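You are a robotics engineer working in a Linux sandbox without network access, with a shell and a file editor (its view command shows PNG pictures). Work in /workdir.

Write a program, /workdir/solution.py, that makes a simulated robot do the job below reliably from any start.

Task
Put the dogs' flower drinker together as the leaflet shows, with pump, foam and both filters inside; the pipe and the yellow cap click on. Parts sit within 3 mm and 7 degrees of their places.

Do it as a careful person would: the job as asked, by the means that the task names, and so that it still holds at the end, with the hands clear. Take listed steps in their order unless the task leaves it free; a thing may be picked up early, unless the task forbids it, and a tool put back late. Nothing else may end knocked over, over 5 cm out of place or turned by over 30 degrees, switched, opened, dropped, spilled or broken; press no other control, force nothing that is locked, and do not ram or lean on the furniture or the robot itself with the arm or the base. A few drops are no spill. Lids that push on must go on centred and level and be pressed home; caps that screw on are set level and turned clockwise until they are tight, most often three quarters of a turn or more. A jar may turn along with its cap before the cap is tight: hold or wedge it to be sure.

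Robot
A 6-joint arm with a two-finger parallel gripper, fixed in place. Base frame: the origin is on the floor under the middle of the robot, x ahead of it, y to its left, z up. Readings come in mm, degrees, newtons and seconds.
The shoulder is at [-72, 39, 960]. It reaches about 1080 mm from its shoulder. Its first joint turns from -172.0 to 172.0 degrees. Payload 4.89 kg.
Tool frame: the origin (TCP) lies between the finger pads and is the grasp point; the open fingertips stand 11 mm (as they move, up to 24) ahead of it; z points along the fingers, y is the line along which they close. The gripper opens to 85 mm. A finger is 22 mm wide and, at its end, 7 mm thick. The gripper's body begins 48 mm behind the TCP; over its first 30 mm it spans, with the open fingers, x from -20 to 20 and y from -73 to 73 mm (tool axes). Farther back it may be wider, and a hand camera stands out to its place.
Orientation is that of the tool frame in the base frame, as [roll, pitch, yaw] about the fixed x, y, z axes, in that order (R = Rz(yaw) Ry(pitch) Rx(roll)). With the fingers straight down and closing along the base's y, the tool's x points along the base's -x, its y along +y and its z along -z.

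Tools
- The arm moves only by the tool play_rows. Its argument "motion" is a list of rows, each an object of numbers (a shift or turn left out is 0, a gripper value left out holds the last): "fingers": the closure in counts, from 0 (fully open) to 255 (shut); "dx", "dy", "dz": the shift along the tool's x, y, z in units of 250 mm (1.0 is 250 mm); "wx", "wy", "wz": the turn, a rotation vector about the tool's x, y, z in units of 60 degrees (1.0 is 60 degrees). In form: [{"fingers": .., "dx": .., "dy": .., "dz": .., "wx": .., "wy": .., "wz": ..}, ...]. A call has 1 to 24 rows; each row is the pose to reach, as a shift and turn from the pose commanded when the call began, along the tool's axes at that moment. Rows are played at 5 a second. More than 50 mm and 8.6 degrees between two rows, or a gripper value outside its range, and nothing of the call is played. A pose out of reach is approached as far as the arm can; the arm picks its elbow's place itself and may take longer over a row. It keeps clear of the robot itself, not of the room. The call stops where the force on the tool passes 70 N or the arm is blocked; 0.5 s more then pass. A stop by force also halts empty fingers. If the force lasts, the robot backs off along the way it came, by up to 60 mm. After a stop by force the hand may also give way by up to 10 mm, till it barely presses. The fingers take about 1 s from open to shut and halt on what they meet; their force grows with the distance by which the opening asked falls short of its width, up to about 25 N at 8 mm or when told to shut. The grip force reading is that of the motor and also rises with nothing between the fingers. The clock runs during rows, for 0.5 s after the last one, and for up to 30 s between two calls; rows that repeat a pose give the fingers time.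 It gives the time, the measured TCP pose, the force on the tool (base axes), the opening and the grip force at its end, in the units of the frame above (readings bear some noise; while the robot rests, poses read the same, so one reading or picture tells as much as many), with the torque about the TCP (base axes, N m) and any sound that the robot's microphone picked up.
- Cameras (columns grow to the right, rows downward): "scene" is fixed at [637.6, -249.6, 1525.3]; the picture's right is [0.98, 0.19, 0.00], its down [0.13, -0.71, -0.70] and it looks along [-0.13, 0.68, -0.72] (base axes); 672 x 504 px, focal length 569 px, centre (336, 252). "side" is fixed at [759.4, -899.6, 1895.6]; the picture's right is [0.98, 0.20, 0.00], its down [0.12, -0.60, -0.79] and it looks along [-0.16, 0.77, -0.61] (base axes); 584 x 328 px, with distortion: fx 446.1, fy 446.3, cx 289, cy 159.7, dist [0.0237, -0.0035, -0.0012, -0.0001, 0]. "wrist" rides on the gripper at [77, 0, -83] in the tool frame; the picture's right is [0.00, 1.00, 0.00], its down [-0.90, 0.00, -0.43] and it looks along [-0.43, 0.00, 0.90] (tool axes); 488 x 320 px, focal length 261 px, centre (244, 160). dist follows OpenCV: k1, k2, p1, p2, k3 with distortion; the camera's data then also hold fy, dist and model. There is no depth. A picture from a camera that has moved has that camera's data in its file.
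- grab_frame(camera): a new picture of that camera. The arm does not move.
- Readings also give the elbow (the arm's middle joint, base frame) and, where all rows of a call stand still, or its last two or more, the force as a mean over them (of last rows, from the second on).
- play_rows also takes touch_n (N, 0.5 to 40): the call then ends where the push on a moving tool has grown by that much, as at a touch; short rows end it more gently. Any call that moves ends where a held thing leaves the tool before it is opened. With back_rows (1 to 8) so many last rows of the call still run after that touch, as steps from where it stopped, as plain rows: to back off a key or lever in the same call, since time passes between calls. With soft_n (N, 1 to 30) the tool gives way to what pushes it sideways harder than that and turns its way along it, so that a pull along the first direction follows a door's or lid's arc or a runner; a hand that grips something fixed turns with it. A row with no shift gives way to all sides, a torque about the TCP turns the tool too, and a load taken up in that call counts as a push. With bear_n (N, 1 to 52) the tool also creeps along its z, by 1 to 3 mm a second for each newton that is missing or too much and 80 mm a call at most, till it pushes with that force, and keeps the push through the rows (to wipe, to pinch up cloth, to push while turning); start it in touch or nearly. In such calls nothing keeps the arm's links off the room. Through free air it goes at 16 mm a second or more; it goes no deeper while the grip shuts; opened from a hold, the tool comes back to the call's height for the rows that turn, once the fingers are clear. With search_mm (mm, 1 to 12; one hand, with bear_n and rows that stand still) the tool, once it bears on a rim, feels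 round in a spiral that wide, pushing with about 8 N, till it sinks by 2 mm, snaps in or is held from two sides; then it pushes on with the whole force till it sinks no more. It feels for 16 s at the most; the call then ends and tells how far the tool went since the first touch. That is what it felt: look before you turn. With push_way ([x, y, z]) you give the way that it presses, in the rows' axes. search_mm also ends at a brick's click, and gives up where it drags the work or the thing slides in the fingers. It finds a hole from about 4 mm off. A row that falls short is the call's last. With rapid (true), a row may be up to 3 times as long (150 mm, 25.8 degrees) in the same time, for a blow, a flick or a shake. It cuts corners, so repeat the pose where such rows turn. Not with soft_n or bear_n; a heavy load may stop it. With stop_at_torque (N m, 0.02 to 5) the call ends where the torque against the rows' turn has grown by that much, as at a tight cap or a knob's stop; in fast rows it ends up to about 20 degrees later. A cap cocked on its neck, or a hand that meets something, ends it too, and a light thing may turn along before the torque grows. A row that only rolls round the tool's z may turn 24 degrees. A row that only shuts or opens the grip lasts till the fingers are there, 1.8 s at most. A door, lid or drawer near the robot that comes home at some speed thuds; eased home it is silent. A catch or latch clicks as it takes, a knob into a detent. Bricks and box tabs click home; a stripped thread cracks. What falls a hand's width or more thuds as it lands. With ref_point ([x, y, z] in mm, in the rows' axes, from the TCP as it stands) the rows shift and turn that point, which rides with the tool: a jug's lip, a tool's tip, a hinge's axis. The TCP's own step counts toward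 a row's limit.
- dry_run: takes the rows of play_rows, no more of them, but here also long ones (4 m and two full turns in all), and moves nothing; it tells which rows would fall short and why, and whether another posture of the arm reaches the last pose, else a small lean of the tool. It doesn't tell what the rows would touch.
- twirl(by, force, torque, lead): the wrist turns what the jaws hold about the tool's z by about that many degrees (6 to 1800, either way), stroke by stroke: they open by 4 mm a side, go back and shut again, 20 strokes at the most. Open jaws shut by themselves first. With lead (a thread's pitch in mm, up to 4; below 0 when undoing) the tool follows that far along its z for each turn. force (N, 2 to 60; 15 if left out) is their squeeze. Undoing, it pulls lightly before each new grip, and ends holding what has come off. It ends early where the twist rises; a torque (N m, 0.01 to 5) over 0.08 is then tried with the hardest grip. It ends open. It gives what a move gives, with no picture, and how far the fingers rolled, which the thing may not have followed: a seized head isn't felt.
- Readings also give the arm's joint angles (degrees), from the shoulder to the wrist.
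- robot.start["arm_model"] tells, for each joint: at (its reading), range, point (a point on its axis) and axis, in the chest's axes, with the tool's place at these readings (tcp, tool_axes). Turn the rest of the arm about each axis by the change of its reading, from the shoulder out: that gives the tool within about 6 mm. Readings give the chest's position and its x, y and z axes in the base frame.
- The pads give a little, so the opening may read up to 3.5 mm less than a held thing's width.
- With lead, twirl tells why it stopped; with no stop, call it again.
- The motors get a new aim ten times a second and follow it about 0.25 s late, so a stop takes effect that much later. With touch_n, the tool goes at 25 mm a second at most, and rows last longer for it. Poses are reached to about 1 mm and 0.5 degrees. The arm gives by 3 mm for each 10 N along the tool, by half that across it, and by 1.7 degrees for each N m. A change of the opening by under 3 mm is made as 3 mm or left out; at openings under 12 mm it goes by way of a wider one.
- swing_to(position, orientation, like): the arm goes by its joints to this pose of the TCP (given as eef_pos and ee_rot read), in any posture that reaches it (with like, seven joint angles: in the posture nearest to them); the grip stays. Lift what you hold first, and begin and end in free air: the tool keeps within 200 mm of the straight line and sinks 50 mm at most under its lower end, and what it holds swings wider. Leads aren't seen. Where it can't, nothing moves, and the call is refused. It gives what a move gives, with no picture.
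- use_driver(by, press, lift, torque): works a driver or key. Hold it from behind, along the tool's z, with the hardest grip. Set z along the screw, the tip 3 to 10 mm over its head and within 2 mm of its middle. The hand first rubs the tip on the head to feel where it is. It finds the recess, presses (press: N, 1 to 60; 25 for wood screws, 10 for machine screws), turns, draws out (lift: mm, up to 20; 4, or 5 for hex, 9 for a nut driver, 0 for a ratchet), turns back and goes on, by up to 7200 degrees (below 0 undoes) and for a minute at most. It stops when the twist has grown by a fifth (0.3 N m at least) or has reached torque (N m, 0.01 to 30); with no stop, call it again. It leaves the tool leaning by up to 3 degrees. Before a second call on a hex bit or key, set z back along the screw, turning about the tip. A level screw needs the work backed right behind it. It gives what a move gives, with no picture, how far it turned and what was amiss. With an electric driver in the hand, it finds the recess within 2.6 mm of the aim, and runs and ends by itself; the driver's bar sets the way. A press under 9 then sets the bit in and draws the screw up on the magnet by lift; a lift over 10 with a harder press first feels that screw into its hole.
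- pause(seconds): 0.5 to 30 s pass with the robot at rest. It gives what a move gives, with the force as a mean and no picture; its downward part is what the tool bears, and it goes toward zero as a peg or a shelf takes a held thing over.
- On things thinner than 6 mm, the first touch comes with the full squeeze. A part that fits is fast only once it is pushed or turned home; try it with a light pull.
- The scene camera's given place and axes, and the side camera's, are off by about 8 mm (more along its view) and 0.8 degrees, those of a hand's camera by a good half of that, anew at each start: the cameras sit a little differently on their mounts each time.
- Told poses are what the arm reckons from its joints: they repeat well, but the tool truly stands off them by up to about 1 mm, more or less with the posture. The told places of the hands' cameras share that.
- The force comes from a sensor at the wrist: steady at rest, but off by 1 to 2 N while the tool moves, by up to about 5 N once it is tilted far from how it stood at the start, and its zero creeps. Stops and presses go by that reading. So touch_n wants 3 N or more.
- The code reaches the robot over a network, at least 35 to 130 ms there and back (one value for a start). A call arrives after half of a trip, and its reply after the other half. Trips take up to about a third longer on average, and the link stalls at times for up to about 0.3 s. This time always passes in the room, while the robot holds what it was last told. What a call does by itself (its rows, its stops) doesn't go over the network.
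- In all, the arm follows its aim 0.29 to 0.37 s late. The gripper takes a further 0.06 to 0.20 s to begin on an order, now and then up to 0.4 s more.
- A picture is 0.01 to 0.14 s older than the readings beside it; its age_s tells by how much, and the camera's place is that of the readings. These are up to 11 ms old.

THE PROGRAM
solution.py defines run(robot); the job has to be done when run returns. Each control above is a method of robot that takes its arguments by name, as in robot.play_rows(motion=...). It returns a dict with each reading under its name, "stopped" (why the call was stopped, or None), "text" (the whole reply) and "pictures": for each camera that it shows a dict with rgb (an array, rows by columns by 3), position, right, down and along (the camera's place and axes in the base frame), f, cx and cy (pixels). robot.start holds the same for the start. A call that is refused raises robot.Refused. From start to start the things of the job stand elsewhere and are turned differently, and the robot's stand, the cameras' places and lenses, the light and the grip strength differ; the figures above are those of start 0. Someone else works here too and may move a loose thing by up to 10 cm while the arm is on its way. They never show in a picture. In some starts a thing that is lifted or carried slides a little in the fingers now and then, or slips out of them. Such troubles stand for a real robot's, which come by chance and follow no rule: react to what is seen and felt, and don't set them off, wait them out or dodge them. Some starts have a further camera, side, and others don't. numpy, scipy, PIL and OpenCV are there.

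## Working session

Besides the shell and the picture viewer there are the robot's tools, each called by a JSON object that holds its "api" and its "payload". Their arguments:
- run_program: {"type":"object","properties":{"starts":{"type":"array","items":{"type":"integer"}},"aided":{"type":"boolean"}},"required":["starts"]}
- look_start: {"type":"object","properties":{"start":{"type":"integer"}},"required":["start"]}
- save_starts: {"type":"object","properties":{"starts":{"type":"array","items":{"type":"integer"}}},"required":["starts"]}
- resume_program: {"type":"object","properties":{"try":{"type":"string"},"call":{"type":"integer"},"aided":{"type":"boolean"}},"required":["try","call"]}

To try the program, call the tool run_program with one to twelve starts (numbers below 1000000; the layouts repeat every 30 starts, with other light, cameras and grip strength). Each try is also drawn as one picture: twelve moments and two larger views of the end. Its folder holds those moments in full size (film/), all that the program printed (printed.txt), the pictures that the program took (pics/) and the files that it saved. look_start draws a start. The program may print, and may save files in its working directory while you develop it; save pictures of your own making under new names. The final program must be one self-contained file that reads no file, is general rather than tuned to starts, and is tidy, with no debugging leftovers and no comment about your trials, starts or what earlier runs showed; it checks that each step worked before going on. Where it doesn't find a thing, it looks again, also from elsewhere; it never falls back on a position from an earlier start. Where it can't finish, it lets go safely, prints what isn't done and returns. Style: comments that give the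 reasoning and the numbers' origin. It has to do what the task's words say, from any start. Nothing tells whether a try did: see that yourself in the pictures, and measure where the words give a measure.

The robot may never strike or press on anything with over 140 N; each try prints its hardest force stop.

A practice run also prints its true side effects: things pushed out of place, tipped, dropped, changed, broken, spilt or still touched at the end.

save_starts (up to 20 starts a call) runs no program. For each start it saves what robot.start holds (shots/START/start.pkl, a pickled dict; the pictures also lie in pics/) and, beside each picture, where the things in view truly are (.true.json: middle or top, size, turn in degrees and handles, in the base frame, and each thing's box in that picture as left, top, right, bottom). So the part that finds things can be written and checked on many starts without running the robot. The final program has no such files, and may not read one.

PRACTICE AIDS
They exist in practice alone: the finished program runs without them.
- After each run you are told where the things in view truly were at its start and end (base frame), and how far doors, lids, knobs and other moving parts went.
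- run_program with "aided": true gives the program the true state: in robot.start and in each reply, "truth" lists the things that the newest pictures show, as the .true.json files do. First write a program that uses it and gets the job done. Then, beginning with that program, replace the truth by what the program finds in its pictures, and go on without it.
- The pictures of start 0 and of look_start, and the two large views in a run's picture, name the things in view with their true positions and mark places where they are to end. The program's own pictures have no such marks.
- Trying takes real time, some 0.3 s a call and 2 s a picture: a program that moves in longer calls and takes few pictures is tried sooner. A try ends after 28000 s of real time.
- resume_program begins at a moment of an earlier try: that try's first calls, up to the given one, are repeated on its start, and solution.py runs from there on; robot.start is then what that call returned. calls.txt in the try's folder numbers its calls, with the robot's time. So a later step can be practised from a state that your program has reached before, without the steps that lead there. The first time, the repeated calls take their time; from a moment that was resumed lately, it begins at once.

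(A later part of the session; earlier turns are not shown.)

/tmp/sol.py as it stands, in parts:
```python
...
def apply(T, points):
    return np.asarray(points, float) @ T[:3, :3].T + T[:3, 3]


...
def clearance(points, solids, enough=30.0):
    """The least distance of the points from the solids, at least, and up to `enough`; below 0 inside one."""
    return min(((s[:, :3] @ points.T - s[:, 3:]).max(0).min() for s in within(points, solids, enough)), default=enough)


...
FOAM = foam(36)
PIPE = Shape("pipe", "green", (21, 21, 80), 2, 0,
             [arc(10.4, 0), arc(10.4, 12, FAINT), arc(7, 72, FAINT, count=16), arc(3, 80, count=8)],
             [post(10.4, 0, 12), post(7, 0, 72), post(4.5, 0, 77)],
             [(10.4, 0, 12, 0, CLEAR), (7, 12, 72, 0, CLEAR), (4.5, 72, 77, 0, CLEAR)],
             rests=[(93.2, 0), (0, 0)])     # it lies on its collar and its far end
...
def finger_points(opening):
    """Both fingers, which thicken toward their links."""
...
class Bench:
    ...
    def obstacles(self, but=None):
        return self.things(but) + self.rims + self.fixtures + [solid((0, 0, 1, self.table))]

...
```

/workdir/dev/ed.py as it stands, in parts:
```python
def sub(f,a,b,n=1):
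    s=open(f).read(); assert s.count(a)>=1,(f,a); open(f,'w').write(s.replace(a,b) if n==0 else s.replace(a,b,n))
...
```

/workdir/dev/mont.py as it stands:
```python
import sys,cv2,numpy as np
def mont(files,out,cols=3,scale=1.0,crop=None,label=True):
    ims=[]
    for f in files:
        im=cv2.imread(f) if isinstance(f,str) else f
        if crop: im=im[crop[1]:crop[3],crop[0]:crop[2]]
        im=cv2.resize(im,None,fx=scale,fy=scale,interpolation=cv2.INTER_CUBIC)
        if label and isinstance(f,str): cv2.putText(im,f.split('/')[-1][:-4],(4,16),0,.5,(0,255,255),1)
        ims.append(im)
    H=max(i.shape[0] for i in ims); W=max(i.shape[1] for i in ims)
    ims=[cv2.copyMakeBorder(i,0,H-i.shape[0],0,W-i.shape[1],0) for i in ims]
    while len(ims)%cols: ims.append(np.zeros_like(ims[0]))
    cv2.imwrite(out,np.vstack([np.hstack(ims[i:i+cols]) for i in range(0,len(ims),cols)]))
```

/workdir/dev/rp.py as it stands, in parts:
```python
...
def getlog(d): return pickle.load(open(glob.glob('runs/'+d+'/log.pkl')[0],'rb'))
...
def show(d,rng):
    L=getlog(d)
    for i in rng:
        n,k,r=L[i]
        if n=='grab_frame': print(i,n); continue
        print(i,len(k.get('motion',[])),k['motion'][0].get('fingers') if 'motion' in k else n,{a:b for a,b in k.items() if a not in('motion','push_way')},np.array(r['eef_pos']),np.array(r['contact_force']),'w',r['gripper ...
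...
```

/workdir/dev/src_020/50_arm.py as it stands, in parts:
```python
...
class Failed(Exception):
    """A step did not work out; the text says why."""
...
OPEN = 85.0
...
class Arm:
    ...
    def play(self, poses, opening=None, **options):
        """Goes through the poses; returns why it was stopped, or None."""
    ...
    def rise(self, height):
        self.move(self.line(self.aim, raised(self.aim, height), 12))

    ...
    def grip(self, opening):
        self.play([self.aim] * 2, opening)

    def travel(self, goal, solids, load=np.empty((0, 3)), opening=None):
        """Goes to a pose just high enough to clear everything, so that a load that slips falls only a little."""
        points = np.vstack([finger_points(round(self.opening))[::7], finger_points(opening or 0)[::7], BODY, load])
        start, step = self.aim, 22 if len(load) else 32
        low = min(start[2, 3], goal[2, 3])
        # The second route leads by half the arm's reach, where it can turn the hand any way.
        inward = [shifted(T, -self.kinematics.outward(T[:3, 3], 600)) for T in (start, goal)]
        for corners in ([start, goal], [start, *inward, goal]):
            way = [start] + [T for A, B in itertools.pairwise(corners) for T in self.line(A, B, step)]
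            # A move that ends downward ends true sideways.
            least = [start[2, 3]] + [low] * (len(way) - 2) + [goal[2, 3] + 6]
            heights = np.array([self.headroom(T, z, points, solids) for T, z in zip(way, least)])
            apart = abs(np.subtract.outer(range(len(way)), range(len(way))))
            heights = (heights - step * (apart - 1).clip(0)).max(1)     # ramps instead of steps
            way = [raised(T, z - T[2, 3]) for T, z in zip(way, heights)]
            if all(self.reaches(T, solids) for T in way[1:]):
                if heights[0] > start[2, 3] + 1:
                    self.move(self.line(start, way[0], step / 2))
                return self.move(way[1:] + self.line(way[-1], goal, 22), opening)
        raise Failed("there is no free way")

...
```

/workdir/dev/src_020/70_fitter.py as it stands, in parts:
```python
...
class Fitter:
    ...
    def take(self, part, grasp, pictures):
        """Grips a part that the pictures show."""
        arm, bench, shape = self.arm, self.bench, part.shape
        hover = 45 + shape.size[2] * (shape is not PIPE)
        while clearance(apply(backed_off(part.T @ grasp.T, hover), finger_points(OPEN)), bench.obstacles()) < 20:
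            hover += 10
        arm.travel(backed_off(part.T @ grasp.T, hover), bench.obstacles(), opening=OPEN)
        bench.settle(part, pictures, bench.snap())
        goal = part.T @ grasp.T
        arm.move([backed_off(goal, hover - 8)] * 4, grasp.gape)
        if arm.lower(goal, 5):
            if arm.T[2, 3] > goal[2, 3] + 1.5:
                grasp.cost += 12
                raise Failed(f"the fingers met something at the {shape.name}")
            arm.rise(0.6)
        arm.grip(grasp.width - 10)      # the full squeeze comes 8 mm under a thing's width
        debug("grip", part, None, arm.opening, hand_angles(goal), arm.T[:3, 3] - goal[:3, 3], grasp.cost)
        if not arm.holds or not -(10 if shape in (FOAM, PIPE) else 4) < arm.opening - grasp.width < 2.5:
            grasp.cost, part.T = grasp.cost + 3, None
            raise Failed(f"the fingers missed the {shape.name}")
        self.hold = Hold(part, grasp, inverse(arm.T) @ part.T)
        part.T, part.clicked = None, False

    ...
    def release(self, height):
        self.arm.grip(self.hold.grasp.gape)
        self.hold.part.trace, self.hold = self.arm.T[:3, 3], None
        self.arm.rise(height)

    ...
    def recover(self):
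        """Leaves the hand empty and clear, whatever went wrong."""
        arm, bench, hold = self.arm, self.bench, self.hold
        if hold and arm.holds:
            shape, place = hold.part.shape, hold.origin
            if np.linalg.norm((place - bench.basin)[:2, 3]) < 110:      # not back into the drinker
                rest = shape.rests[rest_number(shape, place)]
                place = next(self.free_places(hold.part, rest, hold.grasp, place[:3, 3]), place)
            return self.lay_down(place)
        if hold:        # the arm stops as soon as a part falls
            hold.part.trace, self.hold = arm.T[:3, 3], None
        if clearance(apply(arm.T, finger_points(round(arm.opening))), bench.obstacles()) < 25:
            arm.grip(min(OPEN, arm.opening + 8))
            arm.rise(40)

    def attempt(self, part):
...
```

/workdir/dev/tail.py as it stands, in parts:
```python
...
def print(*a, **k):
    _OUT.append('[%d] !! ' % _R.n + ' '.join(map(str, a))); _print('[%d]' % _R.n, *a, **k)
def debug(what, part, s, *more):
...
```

{"api": "run_program", "payload": {"starts": [7,13,18,21,26,27], "aided": true}}

```text
start 7: the program ran to its end; ended at 386 s after 193 calls; force stops 0; side effects: none; picture: runs/020_start7/film.png
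truly, at the start (base frame, mm): drinker basin middle [572.0, 410.0, 771.0], turned 17.0 degrees; drinker pump middle [245.0, 572.0, 764.0], turned -128.0 degrees; filter foam middle [313.0, 432.0, 759.0], turned -27.0 degrees; filter pan middle [385.0, 626.0, 760.0], turned -45.0 degrees; charcoal filter middle [649.0, 227.0, 751.0], turned 41.0 degrees; charcoal filter middle [642.0, 147.0, 751.0], turned -45.0 degrees; drinking deck middle [782.0, 254.0, 755.0], turned -45.0 degrees; daisy ring middle [750.0, 116.0, 751.0], turned -45.0 degrees; riser pipe middle [392.0, 492.0, 753.0], turned -10.0 degrees; spout cap middle [667.0, 91.0, 752.0], turned -136.0 degrees; drinker parts tray middle [729.0, 201.0, 746.0], turned -45.0 degrees
truly, at the end (base frame, mm): drinker basin middle [572.0, 410.0, 771.0], turned 17.0 degrees; drinker pump middle [564.0, 407.0, 768.0], turned 18.0 degrees; filter foam middle [517.0, 392.0, 763.0], turned 17.0 degrees; filter pan middle [571.0, 410.0, 810.0], turned 17.0 degrees; charcoal filter middle [524.0, 396.0, 806.0], turned 17.0 degrees; charcoal filter middle [619.0, 425.0, 806.0], turned 17.0 degrees; drinking deck middle [571.0, 410.0, 825.0], turned 16.0 degrees; daisy ring middle [571.0, 410.0, 843.0], turned -30.0 degrees; riser pipe middle [572.0, 410.0, 818.0], turned -144.0 degrees; spout cap middle [572.0, 410.0, 859.0], turned -92.0 degrees; drinker leaflet middle [703.0, 658.0, 873.0], turned -52.0 degrees; drinker parts tray middle [729.0, 201.0, 746.0], turned -45.0 degrees; drinker parts tray middle [343.0, 583.0, 748.0], turned -45.0 degrees
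[193] The drinker is put together.
[193] cpu 56 calls 193

start 13: the program ran to its end; ended at 422 s after 200 calls; force stops 0; side effects: none; picture: runs/020_start13/film.png
truly, at the start (base frame, mm): drinker basin middle [713.0, 461.0, 771.0], turned 36.0 degrees; drinker pump middle [355.0, 634.0, 764.0], turned -9.0 degrees; filter foam middle [441.0, 512.0, 759.0], turned -23.0 degrees; filter pan middle [498.0, 720.0, 760.0], turned 21.0 degrees; charcoal filter middle [857.0, 118.0, 751.0], turned -56.0 degrees; charcoal filter middle [786.0, 221.0, 751.0], turned -81.0 degrees; drinking deck middle [924.0, 318.0, 755.0], turned -43.0 degrees; daisy ring middle [896.0, 179.0, 751.0], turned -43.0 degrees; riser pipe middle [616.0, 623.0, 753.0], turned -155.0 degrees; spout cap middle [824.0, 278.0, 752.0], turned 10.0 degrees; drinker parts tray middle [479.0, 663.0, 748.0], turned -52.0 degrees
truly, at the end (base frame, mm): drinker basin middle [713.0, 461.0, 771.0], turned 36.0 degrees; drinker pump middle [706.0, 456.0, 768.0], turned 37.0 degrees; filter foam middle [666.0, 426.0, 763.0], turned 36.0 degrees; filter pan middle [713.0, 460.0, 810.0], turned 36.0 degrees; charcoal filter middle [672.0, 431.0, 806.0], turned 36.0 degrees; charcoal filter middle [754.0, 490.0, 806.0], turned -145.0 degrees; drinking deck middle [713.0, 460.0, 825.0], turned 36.0 degrees; daisy ring middle [713.0, 460.0, 843.0], turned -55.0 degrees; riser pipe middle [713.0, 461.0, 818.0], turned -153.0 degrees; spout cap middle [713.0, 461.0, 859.0], turned 22.0 degrees; drinker parts tray middle [873.0, 264.0, 746.0], turned -43.0 degrees; drinker leaflet middle [895.0, 698.0, 873.0], turned -50.0 degrees; drinker parts tray middle [479.0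, 663.0, 748.0], turned -52.0 degrees
[200] The drinker is put together.
[200] cpu 62 calls 200

start 18: the program ran to its end; ended at 414 s after 218 calls; force stops 0; side effects: none; picture: runs/020_start18/film.png
truly, at the start (base frame, mm): drinker basin middle [729.0, 406.0, 771.0], turned 65.0 degrees; drinker pump middle [328.0, 550.0, 764.0], turned 129.0 degrees; filter foam middle [426.0, 505.0, 759.0], turned -41.0 degrees; filter pan middle [512.0, 629.0, 760.0], turned -41.0 degrees; charcoal filter middle [758.0, 181.0, 751.0], turned -43.0 degrees; charcoal filter middle [840.0, 190.0, 751.0], turned 40.0 degrees; drinking deck middle [947.0, 245.0, 755.0], turned -43.0 degrees; daisy ring middle [920.0, 106.0, 751.0], turned -43.0 degrees; riser pipe middle [421.0, 585.0, 753.0], turned -31.0 degrees; spout cap middle [778.0, 242.0, 752.0], turned -65.0 degrees
truly, at the end (base frame, mm): drinker basin middle [729.0, 406.0, 771.0], turned 65.0 degrees; drinker pump middle [726.0, 398.0, 768.0], turned 65.0 degrees; filter foam middle [705.0, 353.0, 763.0], turned 65.0 degrees; filter pan middle [730.0, 405.0, 810.0], turned -115.0 degrees; charcoal filter middle [751.0, 450.0, 806.0], turned 65.0 degrees; charcoal filter middle [709.0, 359.0, 806.0], turned 65.0 degrees; drinking deck middle [730.0, 404.0, 825.0], turned -115.0 degrees; daisy ring middle [730.0, 405.0, 843.0], turned -25.0 degrees; riser pipe middle [730.0, 405.0, 818.0], turned -94.0 degrees; spout cap middle [730.0, 405.0, 859.0], turned 12.0 degrees; drinker leaflet middle [832.0, 655.0, 873.0], turned -46.0 degrees; drinker parts tray middle [896.0, 190.0, 746.0], turned -43.0 degrees; drinker parts tray middle [473.0, 584.0, 748.0], turned -41.0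 degrees
[26] Trying again: a move was stopped in row 1: the held thing left the tool; the commanded pose is now the measured one.
[37] Trying again: the fingers missed the foam.
[218] The drinker is put together.
[218] cpu 62 calls 218

start 21: the program ran to its end; ended at 434 s after 233 calls; force stops 0; side effects: none; picture: runs/020_start21/film.png
truly, at the start (base frame, mm): drinker basin middle [695.0, 401.0, 771.0], turned 71.0 degrees; drinker pump middle [361.0, 446.0, 764.0], turned -135.0 degrees; filter foam middle [315.0, 525.0, 759.0], turned -76.0 degrees; filter pan middle [443.0, 624.0, 760.0], turned -48.0 degrees; charcoal filter middle [829.0, 143.0, 751.0], turned -141.0 degrees; charcoal filter middle [755.0, 124.0, 751.0], turned 3.0 degrees; drinking deck middle [946.0, 144.0, 755.0], turned -63.0 degrees; daisy ring middle [791.0, 18.0, 751.0], turned 33.0 degrees; riser pipe middle [438.0, 476.0, 753.0], turned -171.0 degrees; spout cap middle [858.0, 84.0, 752.0], turned 27.0 degrees
truly, at the end (base frame, mm): drinker basin middle [695.0, 401.0, 771.0], turned 71.0 degrees; drinker pump middle [693.0, 394.0, 768.0], turned 72.0 degrees; filter foam middle [677.0, 347.0, 763.0], turned -109.0 degrees; filter pan middle [695.0, 402.0, 810.0], turned -109.0 degrees; charcoal filter middle [712.0, 449.0, 806.0], turned -108.0 degrees; charcoal filter middle [678.0, 355.0, 806.0], turned 71.0 degrees; drinking deck middle [696.0, 402.0, 825.0], turned -109.0 degrees; daisy ring middle [696.0, 401.0, 843.0], turned 70.0 degrees; riser pipe middle [695.0, 402.0, 818.0], turned -164.0 degrees; spout cap middle [695.0, 402.0, 859.0], turned 50.0 degrees; drinker leaflet middle [854.0, 582.0, 873.0], turned -48.0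 degrees; drinker parts tray middle [879.0, 110.0, 746.0], turned -63.0 degrees; drinker parts tray middle [399.0, 584.0, 748.0], turned -48.0 degrees
[26] Trying again: a move was stopped in row 3: the held thing left the tool; the commanded pose is now the measured one.
[39] Trying again: a move was stopped in row 3: the held thing left the tool; the commanded pose is now the measured one.
[110] Trying again: a move was stopped in row 5: the held thing left the tool; the commanded pose is now the measured one.
[233] The drinker is put together.
[233] cpu 64 calls 233

start 26: the program ran to its end; ended at 375 s after 205 calls; force stops 0; side effects: none; picture: runs/020_start26/film.png
truly, at the start (base frame, mm): drinker basin middle [729.0, 443.0, 771.0], turned 2.0 degrees; drinker pump middle [384.0, 586.0, 764.0], turned 33.0 degrees; filter foam middle [476.0, 509.0, 759.0], turned -119.0 degrees; filter pan middle [525.0, 673.0, 760.0], turned 145.0 degrees; charcoal filter middle [779.0, 221.0, 751.0], turned 12.0 degrees; charcoal filter middle [716.0, 169.0, 751.0], turned 69.0 degrees; drinking deck middle [927.0, 237.0, 755.0], turned -46.0 degrees; daisy ring middle [894.0, 99.0, 751.0], turned -46.0 degrees; riser pipe middle [510.0, 475.0, 753.0], turned -144.0 degrees; spout cap middle [837.0, 181.0, 752.0], turned 172.0 degrees; teal t-shirt middle [274.0, 835.0, 786.0], its own corners (two of the hem, then the upper outer ends) [[313.0, 734.0, 742.0], [304.0, 770.0, 741.0], [371.0, 794.0, 770.0], [360.0, 784.0, 744.0]], the middle of its top edge [248.0, 891.0, 819.0], 13% lying open
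truly, at the end (base frame, mm): drinker basin middle [729.0, 443.0, 771.0], turned 2.0 degrees; drinker pump middle [721.0, 443.0, 768.0], turned 3.0 degrees; filter foam middle [672.0, 441.0, 763.0], turned -178.0 degrees; filter pan middle [729.0, 444.0, 810.0], turned -178.0 degrees; charcoal filter middle [679.0, 441.0, 806.0], turned 2.0 degrees; charcoal filter middle [779.0, 446.0, 806.0], turned 2.0 degrees; drinking deck middle [729.0, 444.0, 825.0], turned 2.0 degrees; daisy ring middle [729.0, 443.0, 843.0], turned -42.0 degrees; riser pipe middle [729.0, 443.0, 818.0], turned -127.0 degrees; spout cap middle [729.0, 444.0, 859.0], turned -176.0 degrees; drinker leaflet middle [855.0, 668.0, 873.0], turned -51.0 degrees; drinker parts tray middle [873.0, 184.0, 746.0], turned -46.0 degrees; drinker parts tray middle [485.0, 605.0, 748.0], turned -50.0 degrees
[205] The drinker is put together.
[205] cpu 58 calls 205

start 27: the program ran to its end; ended at 374 s after 194 calls; force stops 0; side effects: none; picture: runs/020_start27/film.png
truly, at the start (base frame, mm): drinker basin middle [559.0, 257.0, 771.0], turned -115.0 degrees; drinker pump middle [265.0, 470.0, 764.0], turned 54.0 degrees; filter foam middle [338.0, 429.0, 759.0], turned -129.0 degrees; filter pan middle [387.0, 539.0, 760.0], turned -40.0 degrees; charcoal filter middle [683.0, 129.0, 751.0], turned 19.0 degrees; charcoal filter middle [687.0, 41.0, 751.0], turned -49.0 degrees; drinking deck middle [833.0, 140.0, 755.0], turned -49.0 degrees; daisy ring middle [793.0, 4.0, 751.0], turned -49.0 degrees; riser pipe middle [388.0, 374.0, 753.0], turned 51.0 degrees; spout cap middle [748.0, 73.0, 752.0], turned 126.0 degrees; drinker parts tray middle [777.0,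 90.0, 746.0], turned -49.0 degrees
truly, at the end (base frame, mm): drinker basin middle [509.0, 242.0, 771.0], turned -118.0 degrees; drinker pump middle [512.0, 248.0, 768.0], turned -118.0 degrees; filter foam middle [536.0, 292.0, 763.0], turned -118.0 degrees; filter pan middle [509.0, 242.0, 810.0], turned -118.0 degrees; charcoal filter middle [486.0, 197.0, 806.0], turned 62.0 degrees; charcoal filter middle [531.0, 286.0, 806.0], turned 62.0 degrees; drinking deck middle [509.0, 242.0, 825.0], turned -117.0 degrees; daisy ring middle [509.0, 241.0, 843.0], turned -27.0 degrees; riser pipe middle [509.0, 241.0, 818.0], turned -156.0 degrees; spout cap middle [509.0, 241.0, 859.0], turned 146.0 degrees; drinker parts tray middle [777.0, 90.0, 746.0], turned -49.0 degrees; drinker parts tray middle [349.0, 493.0, 748.0], turned -40.0 degrees; drinker leaflet middle [798.0, 504.0, 873.0], turned -54.0 degrees
[9] Looking again: the basin is not where it was.
[194] The drinker is put together.
[194] cpu 52 calls 194
```

```bash
cd /workdir && export OMP_NUM_THREADS=1 && ls runs/020_start18 && python3 - <<'E' 2>&1 | cut -c1-170
import sys; sys.path[:0]=['dev']
from rp import *
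show('020_start18',range(22,41)); print(); show('020_start21',list(range(23,29))+list(range(36,41)))
E
grep -E "^\[(2[0-9]|3[0-9]|4[0-9])\]" runs/020_start18/debug.txt | cut -c1-180;  grep -E "^\[(2[0-9]|3[0-9]|4[0-9])\]" runs/020_start21/debug.txt | cut -c1-180
```

```text
calls.txt
debug.txt
film
film.png
log.pkl
pics
printed.txt
solution.py
22 4 118.71345029239765 {} [426.2 506.2 846.2] [-0.3  0.   1. ] w 45.1 g 0.1 t 71.4  
23 14 None {'touch_n': 5} [426.5 506.3 779.1] [0.4 0.4 0.6] w 45.1 g 0.0 t 74.9  
24 2 176.878612716763 {} [426.5 506.4 779.5] [0.4 0.2 2. ] w 27.2 g 12.7 t 77.2  
25 3 None {} [426.3 506.1 803.7] [-0.4 -0.5  0.1] w 29.7 g 0.6 t 79.0  
26 16 None {} [440.  499.1 810.2] [-0.4  0.2  0.5] w 25.5 g 0.1 t 79.8 stopped in row 1: the held thing left the tool; the commande 
27 14 0.5988023952095887 {} [ 416.   466.8 1014.5] [-0.1  0.6  0.4] w 84.8 g 0.1 t 83.3  
28 grab_frame
29 7 0.5988023952095887 {} [445.9 529.4 837.3] [-1.8 -0.6  1.2] w 84.8 g 0.0 t 85.8  
30 grab_frame
31 17 0.5988023952095887 {} [437.  498.4 844.2] [-0.1  0.7  0.3] w 84.8 g 0.2 t 90.8  
32 grab_frame
33 3 0.5988023952095887 {} [431.4 507.6 854.6] [ 0.2 -0.1  0.5] w 84.8 g 0.0 t 93.0  
34 grab_frame
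35 4 118.71345029239765 {} [429.6 504.6 845.3] [0.3 1.  0.3] w 45.6 g 0.0 t 94.6  
36 14 None {'touch_n': 5} [429.1 504.9 779.5] [ 0.  -0.2 -0.1] w 45.6 g 0.0 t 98.1  
37 2 176.878612716763 {} [428.8 504.7 780. ] [-0.7 -2.   3.1] w 24.9 g 30.3 t 100.3  
38 2 156.9364161849711 {} [428.8 504.9 779.1] [-0.3  0.2 -0.1] w 33.6 g 1.4 t 101.4  
39 4 None {} [428.8 504.7 819.6] [ 0.3  0.  -0.7] w 33.6 g 1.2 t 102.9  
40 14 0.5988023952095887 {} [ 405.7  472.3 1013.7] [-0.1  0.1  0.6] w 85.1 g 0.0 t 106.4  

23 4 118.71345029239765 {} [315.6 524.6 847. ] [0.5 0.  0. ] w 45.1 g 0.0 t 73.9  
24 14 None {'touch_n': 5} [315.5 524.7 779.5] [ 0.1  0.  -0.2] w 45.1 g 0.1 t 77.3  
25 2 176.878612716763 {} [315.5 524.7 779.9] [ 0.1 -0.2 -0.6] w 31.2 g 4.6 t 79.7  
26 3 None {} [315.2 524.8 804.9] [ 0.1 -0.2 -1. ] w 26.4 g 0.2 t 81.5 stopped in row 3: the held thing left the tool; the commande 
27 2 None {} [315.1 524.3 829.8] [ 0.1 -0.2 -0.8] w 26.4 g 0.1 t 82.5  
28 8 0.5988023952095887 {} [ 297.6  489.1 1014.9] [ 0.5  0.4 -0.2] w 85.1 g 0.1 t 84.8  
36 4 118.71345029239765 {} [313.4 522.7 847.7] [0.2 0.  0.1] w 45.1 g 0.1 t 97.6  
37 14 None {'touch_n': 5} [312.9 523.2 779.1] [ 0.4 -0.4  0.1] w 45.1 g 0.1 t 101.0  
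38 2 176.878612716763 {} [312.7 523.1 779.5] [ 0.4 -0.2  0.2] w 26.9 g 15.1 t 103.2  
39 3 None {} [312.5 522.9 804.5] [ 0.5  0.2 -0.6] w 25.9 g 0.5 t 104.8 stopped in row 3: the held thing left the tool; the commande 
40 2 None {} [312.5 523.  829.2] [ 0.8 -0.2 -0.6] w 25.6 g 0.1 t 105.8  
[21] settle foam m0.94 s0.94 c1.16 v1.00 at [426.1 506.5 758.1] err [ 0.1  1.5 -0.9] tilt 0/0 free 0.92 [-0.5 -0.6  0.5 -2.2  1.8 -0. ] True
[24] grip foam 27.2 [139.8   0.   -0. ] [ 0.4 -0.1  0.7] 0.0
[26] >> stopped in row 1: the held thing left the tool; the commande | None
[26] !! Trying again: a move was stopped in row 1: the held thing left the tool; the commanded pose is now the measured one.
[28] search foam m1.00 s1.00 c1.15 v1.00 at [428.7 505.5 758.6] err [-0.3  1.5 -0.4] tilt 0/1
[30] examine above foam m0.99 s0.99 c1.43 v1.00 at [428.6 504.4 760.4] err [-0.4  0.4  1.4] tilt 0/2
[32] examine foam m0.92 s0.92 c1.41 v1.00 at [428.6 504.6 758.8] err [-0.4  0.6 -0.2] tilt 0/3
[32] follow basin m0.00 s0.00 c0.00 v0.00 at [729.8 407.4 770.1] err [ 0.8  1.4 -0.9] tilt 0/0 [-0.  0.  0. -0. -0.  0.]
[34] settle foam m0.97 s0.97 c1.16 v1.00 at [429.3 505.  758.1] err [ 0.3  1.  -0.9] tilt 0/0 free 0.95 [-0.4 -0.5  0.7 -1.9  1.6  0. ] True
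[37] grip foam 24.9 [140.   0.  -0.] [-0.5 -0.3  1.2] 0.0
[37] !! Trying again: the fingers missed the foam.
[41] search foam m1.00 s1.00 c1.06 v1.00 at [430.4 496.  758.5] err [-0.6  1.  -0.5] tilt 0/0
[43] examine above foam m1.00 s1.00 c1.41 v1.00 at [430.5 494.7 760.3] err [-0.5 -0.3  1.3] tilt 0/2
[45] examine foam m0.95 s0.95 c1.36 v1.00 at [430.7 495.5 759. ] err [-0.3  0.5  0. ] tilt 0/1
[45] follow basin m0.00 s0.00 c0.00 v0.00 at [729.8 407.4 770.1] err [ 0.8  1.4 -0.9] tilt 0/0 [-0.  0.  0. -0. -0.  0.]
[48] settle foam m1.00 s1.00 c1.22 v1.00 at [430.5 495.6 758.1] err [-0.5  0.6 -0.9] tilt 0/0 free 0.90 [-0.2  0.1  0.5  0.3  0.9 -0. ] True
[20] close foam m0.96 s0.96 c1.40 v1.00 at [315.6 524.6 760.8] err [ 0.6 -0.4  1.8] tilt 0/1
[22] settle foam m1.00 s1.00 c1.08 v1.00 at [315.5 524.6 759.2] err [ 0.5 -0.4  0.2] tilt 0/0 free 0.98 [-0.2 -0.1  0.7 -0.2  0.7  0. ] True
[25] grip foam 31.2 [103.7   0.   -0. ] [-0.   0.1  0. ] 0.0
[26] >> stopped in row 3: the held thing left the tool; the commande | None
[26] !! Trying again: a move was stopped in row 3: the held thing left the tool; the commanded pose is now the measured one.
[29] search foam m0.98 s0.98 c1.20 v1.00 at [313.8 522.3 759.8] err [ 1.8 -1.7  0.8] tilt 0/1
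[31] examine above foam m1.00 s1.00 c1.41 v1.00 at [313.1 522.1 761.8] err [ 1.1 -1.9  2.8] tilt 0/4
[33] examine foam m0.98 s0.98 c1.23 v1.00 at [313.2 523.  759.8] err [ 1.2 -1.   0.8] tilt 0/1
[33] follow basin m0.00 s0.00 c0.00 v0.00 at [695.7 400.1 771.2] err [ 0.7 -0.9  0.2] tilt 0/0 [ 0.  0. -0.  0. -0. -0.]
[35] settle foam m0.99 s0.99 c1.10 v1.00 at [313.1 523.  759.2] err [ 1.1 -1.   0.2] tilt 0/0 free 0.98 [-0.2 -0.2  0.6 -0.6  0.6  0. ] True
[38] grip foam 26.9 [102.8   0.   -0. ] [-0.4  0.1 -0.4] 0.0
[39] >> stopped in row 3: the held thing left the tool; the commande | None
[39] !! Trying again: a move was stopped in row 3: the held thing left the tool; the commanded pose is now the measured one.
[42] search foam m0.99 s0.99 c1.21 v1.00 at [307.6 524.1 759.9] err [ 1.6 -0.9  0.9] tilt 0/0
[44] examine above foam m0.96 s0.96 c1.37 v1.00 at [307.5 524.4 760.9] err [ 1.5 -0.6  1.9] tilt 0/1
[46] examine foam m0.97 s0.97 c1.21 v1.00 at [307.5 524.4 759.8] err [ 1.5 -0.6  0.8] tilt 0/1
[46] follow basin m0.00 s0.00 c0.00 v0.00 at [695.7 400.1 771.2] err [ 0.7 -0.9  0.2] tilt 0/0 [ 0.  0. -0.  0. -0. -0.]
[48] settle foam m1.00 s1.00 c1.05 v1.00 at [307.2 524.5 759.2] err [ 1.2 -0.5  0.2] tilt 0/0 free 0.95 [-0.2 -0.2  0.4 -0.8  0.6  0. ] True
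```

```bash
cd /workdir && export OMP_NUM_THREADS=1 && python3 - <<'E' 2>&1 | cut -c1-200
import sys,re,os; sys.path[:0]=['dev']
from rp import *
for f in sorted(glob.glob('runs/0*/debug.txt')):
    d=f.split('/')[1]
    if not os.path.exists('runs/'+d+'/log.pkl'): continue
    ns=[int(n) for n in re.findall(r'\[(\d+)\] grip (?:filter )?foam',open(f).read())]
    if not ns: continue
    L=getlog(d)
    for n in ns:
        seq=[L[i] for i in range(n,min(n+6,len(L))) if L[i][0]=='play_rows'][:4]
        print(d,n,'cmd %.0f'%(L[n][1].get('motion',[{}])[0].get('fingers',-1)),'dt %.1f'%(L[n][2].get('time_s',0)-L[n-1][2].get('time_s',0)),' | '.join('%.1f %.1f%s'%(r['gripper_width'],r['grasp_force'],' LEFT' if 'left the' in (r['stopped'] or '') and 'INJ' not in r['stopped'] else ' INJ' if 'INJ' in (r['stopped'] or '') else '') for _,k,r in seq))
E
```

```text
011_start16 24 cmd 160 dt 1.8 33.2 1.9 LEFT | 31.5 0.0 LEFT | 31.5 0.1 | 31.5 0.1
011_start16 38 cmd 160 dt 1.9 31.5 3.7 | 31.5 3.4 | 31.5 3.7 | 31.5 3.4
011_start29 24 cmd 160 dt 2.0 35.3 7.3 LEFT | 32.9 2.2 | 32.9 1.9 | 32.9 2.0
012_start16 24 cmd 177 dt 2.3 28.5 8.8 | 28.5 10.0 | 28.5 9.5 | 28.5 9.2
012_start29 24 cmd 177 dt 2.2 29.1 7.2 | 29.1 7.1 | 29.1 6.8 | 29.1 6.9
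012_start3 24 cmd 177 dt 2.4 28.3 8.8 | 28.3 9.8 | 28.3 9.7 | 28.3 9.6
014_start10 26 cmd 177 dt 2.5 28.9 8.1 | 28.9 7.5 | 28.9 8.2 | 28.9 8.1
014_start11 24 cmd 177 dt 1.6 26.4 0.0 | 34.4 0.1 | 34.4 0.1 | 84.8 0.1
014_start11 35 cmd 177 dt 1.5 28.8 7.6 | 28.8 7.1 | 28.8 7.3 | 28.8 7.5
014_start12 24 cmd 177 dt 2.1 28.8 7.9 | 28.8 8.4 | 28.8 7.9 | 28.8 8.0
014_start13 24 cmd 177 dt 2.3 28.8 7.5 | 28.8 7.2 | 28.8 7.7 | 28.8 7.3
014_start14 18 cmd 177 dt 2.3 28.3 9.6 | 28.3 8.9 | 28.3 8.4 | 28.3 8.5
014_start3 24 cmd 177 dt 2.3 28.3 8.8 | 28.3 9.0 | 28.3 9.2 | 28.3 9.3
014_start4 24 cmd 177 dt 2.3 27.2 13.5 | 25.9 0.0 LEFT | 25.9 0.1 | 25.9 0.0
014_start4 38 cmd 177 dt 2.3 28.0 9.7 | 28.0 10.1 | 28.0 9.8 | 28.0 10.5
014_start5 24 cmd 177 dt 2.5 28.0 9.9 | 28.0 10.0 | 28.0 10.0 | 28.0 10.1
014_start6 18 cmd 177 dt 1.7 28.9 7.9 | 28.9 7.7 | 28.9 7.4 | 28.9 8.1
014_start7 28 cmd 177 dt 2.1 28.3 8.8 | 28.3 8.3 | 28.3 8.9 | 28.3 8.6
014_start9 24 cmd 177 dt 1.5 26.0 0.1 | 34.5 0.0 | 34.5 0.1 | 85.2 0.0
014_start9 35 cmd 177 dt 1.5 29.2 6.7 | 29.2 6.7 | 29.2 6.2 | 29.2 6.7
016_start13 24 cmd 177 dt 2.3 28.8 7.8 | 28.8 6.8 | 28.8 8.1 | 28.8 7.6
016_start14 24 cmd 177 dt 2.4 28.3 9.0 | 28.3 9.1 | 28.3 8.7 | 28.3 8.9
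016_start5 24 cmd 177 dt 2.5 28.4 9.3 | 28.4 9.4 | 28.4 9.3 | 28.4 9.2
016_start6 24 cmd 177 dt 1.5 28.9 7.9 | 28.9 7.6 | 28.9 8.5 | 28.9 7.7
017_start15 25 cmd 177 dt 2.2 28.8 7.8 | 28.8 7.0 | 28.8 7.3 | 28.8 7.9
017_start17 32 cmd 177 dt 2.4 28.1 9.9 | 28.1 9.4 | 28.1 9.4 | 28.1 9.3
017_start18 24 cmd 177 dt 2.3 26.3 25.5 | 28.0 11.0 | 28.0 10.0 | 28.0 10.0
017_start7 24 cmd 177 dt 2.1 28.3 8.9 | 28.3 9.2 | 28.3 9.0 | 28.3 9.0
018_start19 24 cmd 177 dt 2.3 28.8 8.5 | 28.8 7.9 | 28.8 8.1 | 28.8 8.4
018_start20 24 cmd 177 dt 2.2 28.4 9.3 | 28.4 9.0 | 28.4 8.1 | 49.9 0.1 INJ
018_start20 39 cmd 165 dt 2.4 31.9 7.9 | 31.9 7.9 | 31.9 7.5 | 31.9 7.5
018_start20 53 cmd 177 dt 2.3 28.8 8.0 | 28.8 7.8 | 28.8 7.6 | 28.8 8.7
018_start21 25 cmd 177 dt 2.4 28.0 10.4 | 28.0 10.3 | 28.0 10.2 | 28.0 9.6
019_start25 25 cmd 177 dt 2.4 28.3 8.7 | 28.3 8.9 | 28.3 8.1 | 49.9 0.1 INJ
019_start25 67 cmd 177 dt 1.5 28.3 8.8 | 28.3 8.8 | 28.3 8.2 | 28.3 7.8
019_start25 83 cmd 177 dt 2.3 28.3 9.1 | 28.3 7.9 | 28.3 8.6 | 28.3 8.8
019_start26 25 cmd 177 dt 2.4 28.8 8.0 | 28.8 8.2 | 28.8 7.5 | 28.8 8.5
019_start27 24 cmd 177 dt 2.2 28.9 8.4 | 28.9 7.7 | 28.9 8.0 | 28.9 7.8
020_start13 24 cmd 177 dt 2.4 28.8 7.9 | 28.8 6.8 | 28.8 8.1 | 28.8 7.6
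020_start18 24 cmd 177 dt 2.3 27.2 12.7 | 29.7 0.6 | 25.5 0.1 LEFT | 84.8 0.1
020_start18 37 cmd 177 dt 2.2 24.9 30.3 | 33.6 1.4 | 33.6 1.2 | 85.1 0.0
020_start18 51 cmd 177 dt 2.4 28.0 9.5 | 28.0 9.5 | 28.0 10.1 | 28.0 9.3
020_start21 25 cmd 177 dt 2.4 31.2 4.6 | 26.4 0.2 LEFT | 26.4 0.1 | 85.1 0.1
020_start21 38 cmd 177 dt 2.2 26.9 15.1 | 25.9 0.5 LEFT | 25.6 0.1 | 85.1 0.1
020_start21 51 cmd 177 dt 2.4 28.0 9.5 | 28.0 9.6 | 28.0 9.6 | 28.0 9.8
020_start26 25 cmd 177 dt 2.4 28.8 7.7 | 28.8 7.6 | 28.8 7.9 | 28.8 7.7
020_start27 32 cmd 177 dt 2.2 28.9 8.2 | 28.9 8.7 | 28.9 8.4 | 28.9 8.2
020_start7 24 cmd 177 dt 2.5 28.3 8.9 | 28.3 9.3 | 28.3 9.0 | 28.3 9.1
```

```bash
cd /workdir && sed -n 22,27p runs/020_start21/calls.txt | cut -c1-150; cat > solution.py <<'E'
import numpy as np
def counts(o): return float(np.interp(o, (0, 1.5, 18.0, 35.3, 52.4, 68.5, 85.2), (255, 247, 200, 150, 100, 50, 0)))
def run(robot):
    def show(r): return '%.1f/%.1f%s' % (r['gripper_width'], r['grasp_force'], '!' if r['stopped'] else '')
    for rep in range(2):
        for target, slow in ((26, 0), (28, 0), (29.5, 0), (26, 1), (28, 1)):
            out = []
            if slow:
                out.append(show(robot.play_rows(motion=[{'fingers': counts(o)} for o in (38, 34.5, 31.2, target, target)])))
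            else:
                out.append(show(robot.play_rows(motion=[{'fingers': counts(target)}, {}])))
            for _ in range(5):
                out.append(show(robot.pause(seconds=0.5)))
            print(target, slow, *out)
            robot.play_rows(motion=[{'fingers': counts(46)}, {}])
E
```

```text
22 72.4 s grab_frame
23 73.9 s play_rows
24 77.3 s play_rows
25 79.7 s play_rows
26 81.5 s play_rows
27 82.5 s play_rows
```

{"api": "resume_program", "payload": {"try": "020_start21", "call": 24, "aided": true}}

```text
start 21: the program ran to its end; ended at 166 s after 70 calls; force stops 0; side effects: none; picture: runs/021_start21/film.png
truly, at the start (base frame, mm): drinker basin middle [695.0, 401.0, 771.0], turned 71.0 degrees; drinker pump middle [361.0, 446.0, 764.0], turned -135.0 degrees; filter foam middle [315.0, 525.0, 759.0], turned -76.0 degrees; filter pan middle [443.0, 624.0, 760.0], turned -48.0 degrees; charcoal filter middle [829.0, 143.0, 751.0], turned -141.0 degrees; charcoal filter middle [755.0, 124.0, 751.0], turned 3.0 degrees; drinking deck middle [946.0, 144.0, 755.0], turned -63.0 degrees; daisy ring middle [791.0, 18.0, 751.0], turned 33.0 degrees; riser pipe middle [438.0, 476.0, 753.0], turned -171.0 degrees; spout cap middle [858.0, 84.0, 752.0], turned 27.0 degrees
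truly, at the end (base frame, mm): drinker basin middle [695.0, 401.0, 771.0], turned 71.0 degrees; drinker pump middle [361.0, 447.0, 764.0], turned -135.0 degrees; filter foam middle [314.0, 529.0, 759.0], turned -76.0 degrees; filter pan middle [444.0, 624.0, 760.0], turned -48.0 degrees; charcoal filter middle [829.0, 143.0, 751.0], turned -141.0 degrees; charcoal filter middle [755.0, 124.0, 751.0], turned 3.0 degrees; drinking deck middle [946.0, 144.0, 755.0], turned -63.0 degrees; daisy ring middle [791.0, 18.0, 751.0], turned 33.0 degrees; riser pipe middle [438.0, 475.0, 753.0], turned -96.0 degrees; spout cap middle [858.0, 84.0, 752.0], turned 27.0 degrees; drinker parts tray middle [399.0, 584.0, 748.0], turned -48.0 degrees; teal t-shirt middle [239.0, 799.0, 786.0], its own corners (two of the hem, then the upper outer ends) [[278.0, 699.0, 742.0], [269.0, 735.0, 741.0], [335.0, 759.0, 770.0], [325.0, 749.0, 744.0]], the middle of its top edge [212.0, 856.0, 819.0], 13% lying open
26 0 31.2/4.6 24.3/30.8 27.2/12.8 28.0/17.0 31.2/2.1 25.6/0.1
28 0 28.5/14.7 31.7/10.3 27.5/0.2 24.8/24.7 27.2/23.1 28.8/9.0
29.5 0 30.7/4.8 30.7/5.0 30.7/4.7 30.7/4.8 30.7/4.6 30.7/4.9
26 1 30.4/15.2! 25.6/0.1 27.5/3.6 28.0/10.9 28.0/9.9 28.0/9.8
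28 1 29.1/7.5 29.1/7.4 29.1/6.7 29.1/7.3 29.1/7.9 29.1/7.3
26 0 28.0/10.5 28.0/10.8 28.0/10.5 28.0/10.2 28.0/10.7 28.0/10.6
28 0 32.3/9.7! 29.6/6.3 29.6/6.2 29.6/5.9 29.6/5.5 29.6/5.9
29.5 0 28.8/7.8 28.8/7.7 28.8/8.2 28.8/7.4 28.8/7.9 28.8/7.9
26 1 30.1/15.8! 27.5/10.3 28.0/9.8 28.0/10.6 28.0/10.6 28.0/9.8
28 1 29.1/11.8 32.0/2.0 26.9/24.6 30.1/15.4 26.4/0.0 25.3/24.3
```

```bash
cd /workdir && cat > solution.py <<'E'
import numpy as np
def counts(o): return float(np.interp(o, (0, 1.5, 18.0, 35.3, 52.4, 68.5, 85.2), (255, 247, 200, 150, 100, 50, 0)))
def run(robot):
    def show(r): return '%.1f/%.1f%s' % (r['gripper_width'], r['grasp_force'], '!' if r['stopped'] else '')
    for target in (31, 30, 29, 26):
        out = []
        for rep in range(7):
            a = show(robot.play_rows(motion=[{'fingers': counts(target)}, {}]))
            out.append(' '.join([a] + [show(robot.pause(seconds=0.5)) for _ in range(2)]))
            robot.play_rows(motion=[{'fingers': counts(46)}, {}])
        print(target, ' | '.join(out))
E
```

```text
(no output)
```

{"api": "resume_program", "payload": {"try": "020_start21", "call": 24, "aided": true}}

```text
start 21: the program ran to its end; ended at 228 s after 112 calls; force stops 0; side effects: none; picture: runs/022_start21/film.png
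truly, at the start (base frame, mm): drinker basin middle [695.0, 401.0, 771.0], turned 71.0 degrees; drinker pump middle [361.0, 446.0, 764.0], turned -135.0 degrees; filter foam middle [315.0, 525.0, 759.0], turned -76.0 degrees; filter pan middle [443.0, 624.0, 760.0], turned -48.0 degrees; charcoal filter middle [829.0, 143.0, 751.0], turned -141.0 degrees; charcoal filter middle [755.0, 124.0, 751.0], turned 3.0 degrees; drinking deck middle [946.0, 144.0, 755.0], turned -63.0 degrees; daisy ring middle [791.0, 18.0, 751.0], turned 33.0 degrees; riser pipe middle [438.0, 476.0, 753.0], turned -171.0 degrees; spout cap middle [858.0, 84.0, 752.0], turned 27.0 degrees
truly, at the end (base frame, mm): drinker basin middle [695.0, 401.0, 771.0], turned 71.0 degrees; drinker pump middle [361.0, 447.0, 764.0], turned -135.0 degrees; filter foam middle [314.0, 522.0, 759.0], turned -77.0 degrees; filter pan middle [444.0, 624.0, 760.0], turned -48.0 degrees; charcoal filter middle [829.0, 143.0, 751.0], turned -141.0 degrees; charcoal filter middle [755.0, 124.0, 751.0], turned 3.0 degrees; drinking deck middle [946.0, 144.0, 755.0], turned -63.0 degrees; daisy ring middle [791.0, 18.0, 751.0], turned 33.0 degrees; riser pipe middle [438.0, 475.0, 753.0], turned -96.0 degrees; spout cap middle [858.0, 84.0, 752.0], turned 27.0 degrees; drinker parts tray middle [399.0, 584.0, 748.0], turned -48.0 degrees; teal t-shirt middle [239.0, 799.0, 786.0], its own corners (two of the hem, then the upper outer ends) [[278.0, 699.0, 742.0], [269.0, 735.0, 741.0], [335.0, 759.0, 770.0], [325.0, 749.0, 744.0]], the middle of its top edge [212.0, 856.0, 819.0], 13% lying open
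31 31.7/4.1! 31.7/3.4 31.7/3.1 | 31.7/3.4 31.7/3.3 31.7/3.2 | 31.7/3.3! 31.7/3.2 31.7/3.9 | 31.7/3.8 31.7/3.4 31.7/3.8 | 32.0/7.4! 30.7/5.6 32.3/8.7 | 30.7/4.2 30.7/4.4 30.7/4.8 | 32.8/5.7! 32.0/2.8 32.0/2.8
30 31.2/3.8 31.2/4.0 31.2/4.4 | 30.4/7.8! 30.4/5.8 30.4/5.6 | 30.4/5.7 30.4/5.3 30.4/5.3 | 32.3/10.3! 30.4/8.6 30.1/5.5 | 31.2/4.7 30.7/4.7 30.7/4.3 | 29.1/7.5 29.1/7.6 29.1/7.0 | 30.7/4.1 30.7/4.3 30.7/4.1
29 30.4/4.9 30.4/5.0 30.4/5.4 | 32.8/2.8! 28.8/7.4 28.8/7.7 | 30.1/6.0 30.1/5.4 30.1/5.7 | 32.3/12.3! 29.6/13.2 29.1/8.5 | 26.9/25.1 29.6/6.2 29.6/6.3 | 29.1/9.3! 29.6/1.0 25.6/24.2 | 30.4/5.7 30.4/5.9 30.4/5.6
26 28.0/9.6 28.0/10.0 28.0/10.3 | 28.5/9.1 28.0/9.4 28.5/9.4 | 28.0/10.1 28.0/10.0 28.0/10.5 | 28.0/10.3 28.0/10.3 28.0/10.3 | 28.5/9.2 28.5/9.9 28.5/10.1 | 28.0/10.3 28.0/9.6 28.0/10.2 | 28.0/9.9 28.0/10.6 28.0/9.9
```

```bash
cd /workdir && python3 - <<'E'
import sys; sys.path[:0]=['dev']
from ed import *
sub(A,'''    def travel(self, goal''','''    def steady(self):
        """Whether the fingers are at rest. At rest their opening reads the same within half a millimetre."""
        openings = [self.opening]
        for _ in range(2):
            self.play([self.aim])
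            openings.append(self.opening)
        return np.ptp(openings) < 0.8

    def travel(self, goal''')
sub(F,'''        if not arm.holds or not -(10 if shape in (FOAM, PIPE) else 4) < arm.opening - grasp.width < 2.5:
            grasp.cost, part.T = grasp.cost + 3, None
            raise Failed(f"the fingers missed the {shape.name}")
''','''        # On the springy foam the fingers may chatter, which would shake it out.
        steady = shape is not FOAM or arm.steady()
        if not (steady and arm.holds and -(10 if shape in (FOAM, PIPE) else 4) < arm.opening - grasp.width < 2.5):
            grasp.cost += 3 * steady
            arm.grip(grasp.gape)
            raise Failed(f"the fingers got no good hold of the {shape.name}")
''')
sub(F,'''            hold.part.trace, self.hold = arm.T[:3, 3], None
        if clearance(apply(arm.T, finger_points(round(arm.opening))), bench.obstacles()) < 25:
            arm.grip(min(OPEN, arm.opening + 8))
            arm.rise(40)
''','''            self.release(0)
        if clearance(apply(arm.T, finger_points(round(arm.opening))), bench.obstacles()) < 25:
            arm.rise(40)
''')
E
grep -n "def release" -A5 src/70_fitter.py; grep -n "def rise" -A2 src/50_arm.py; sh dev/build.sh && rm -rf dev/src_023 && cp -r src dev/src_023
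```

```text
235:    def release(self, height):
236-        self.arm.grip(self.hold.grasp.gape)
237-        self.hold.part.trace, self.hold = self.arm.T[:3, 3], None
238-        self.arm.rise(height)
239-
240-    def lay_down(self, place):
141:    def rise(self, height):
142-        self.move(self.line(self.aim, raised(self.aim, height), 12))
143-
```

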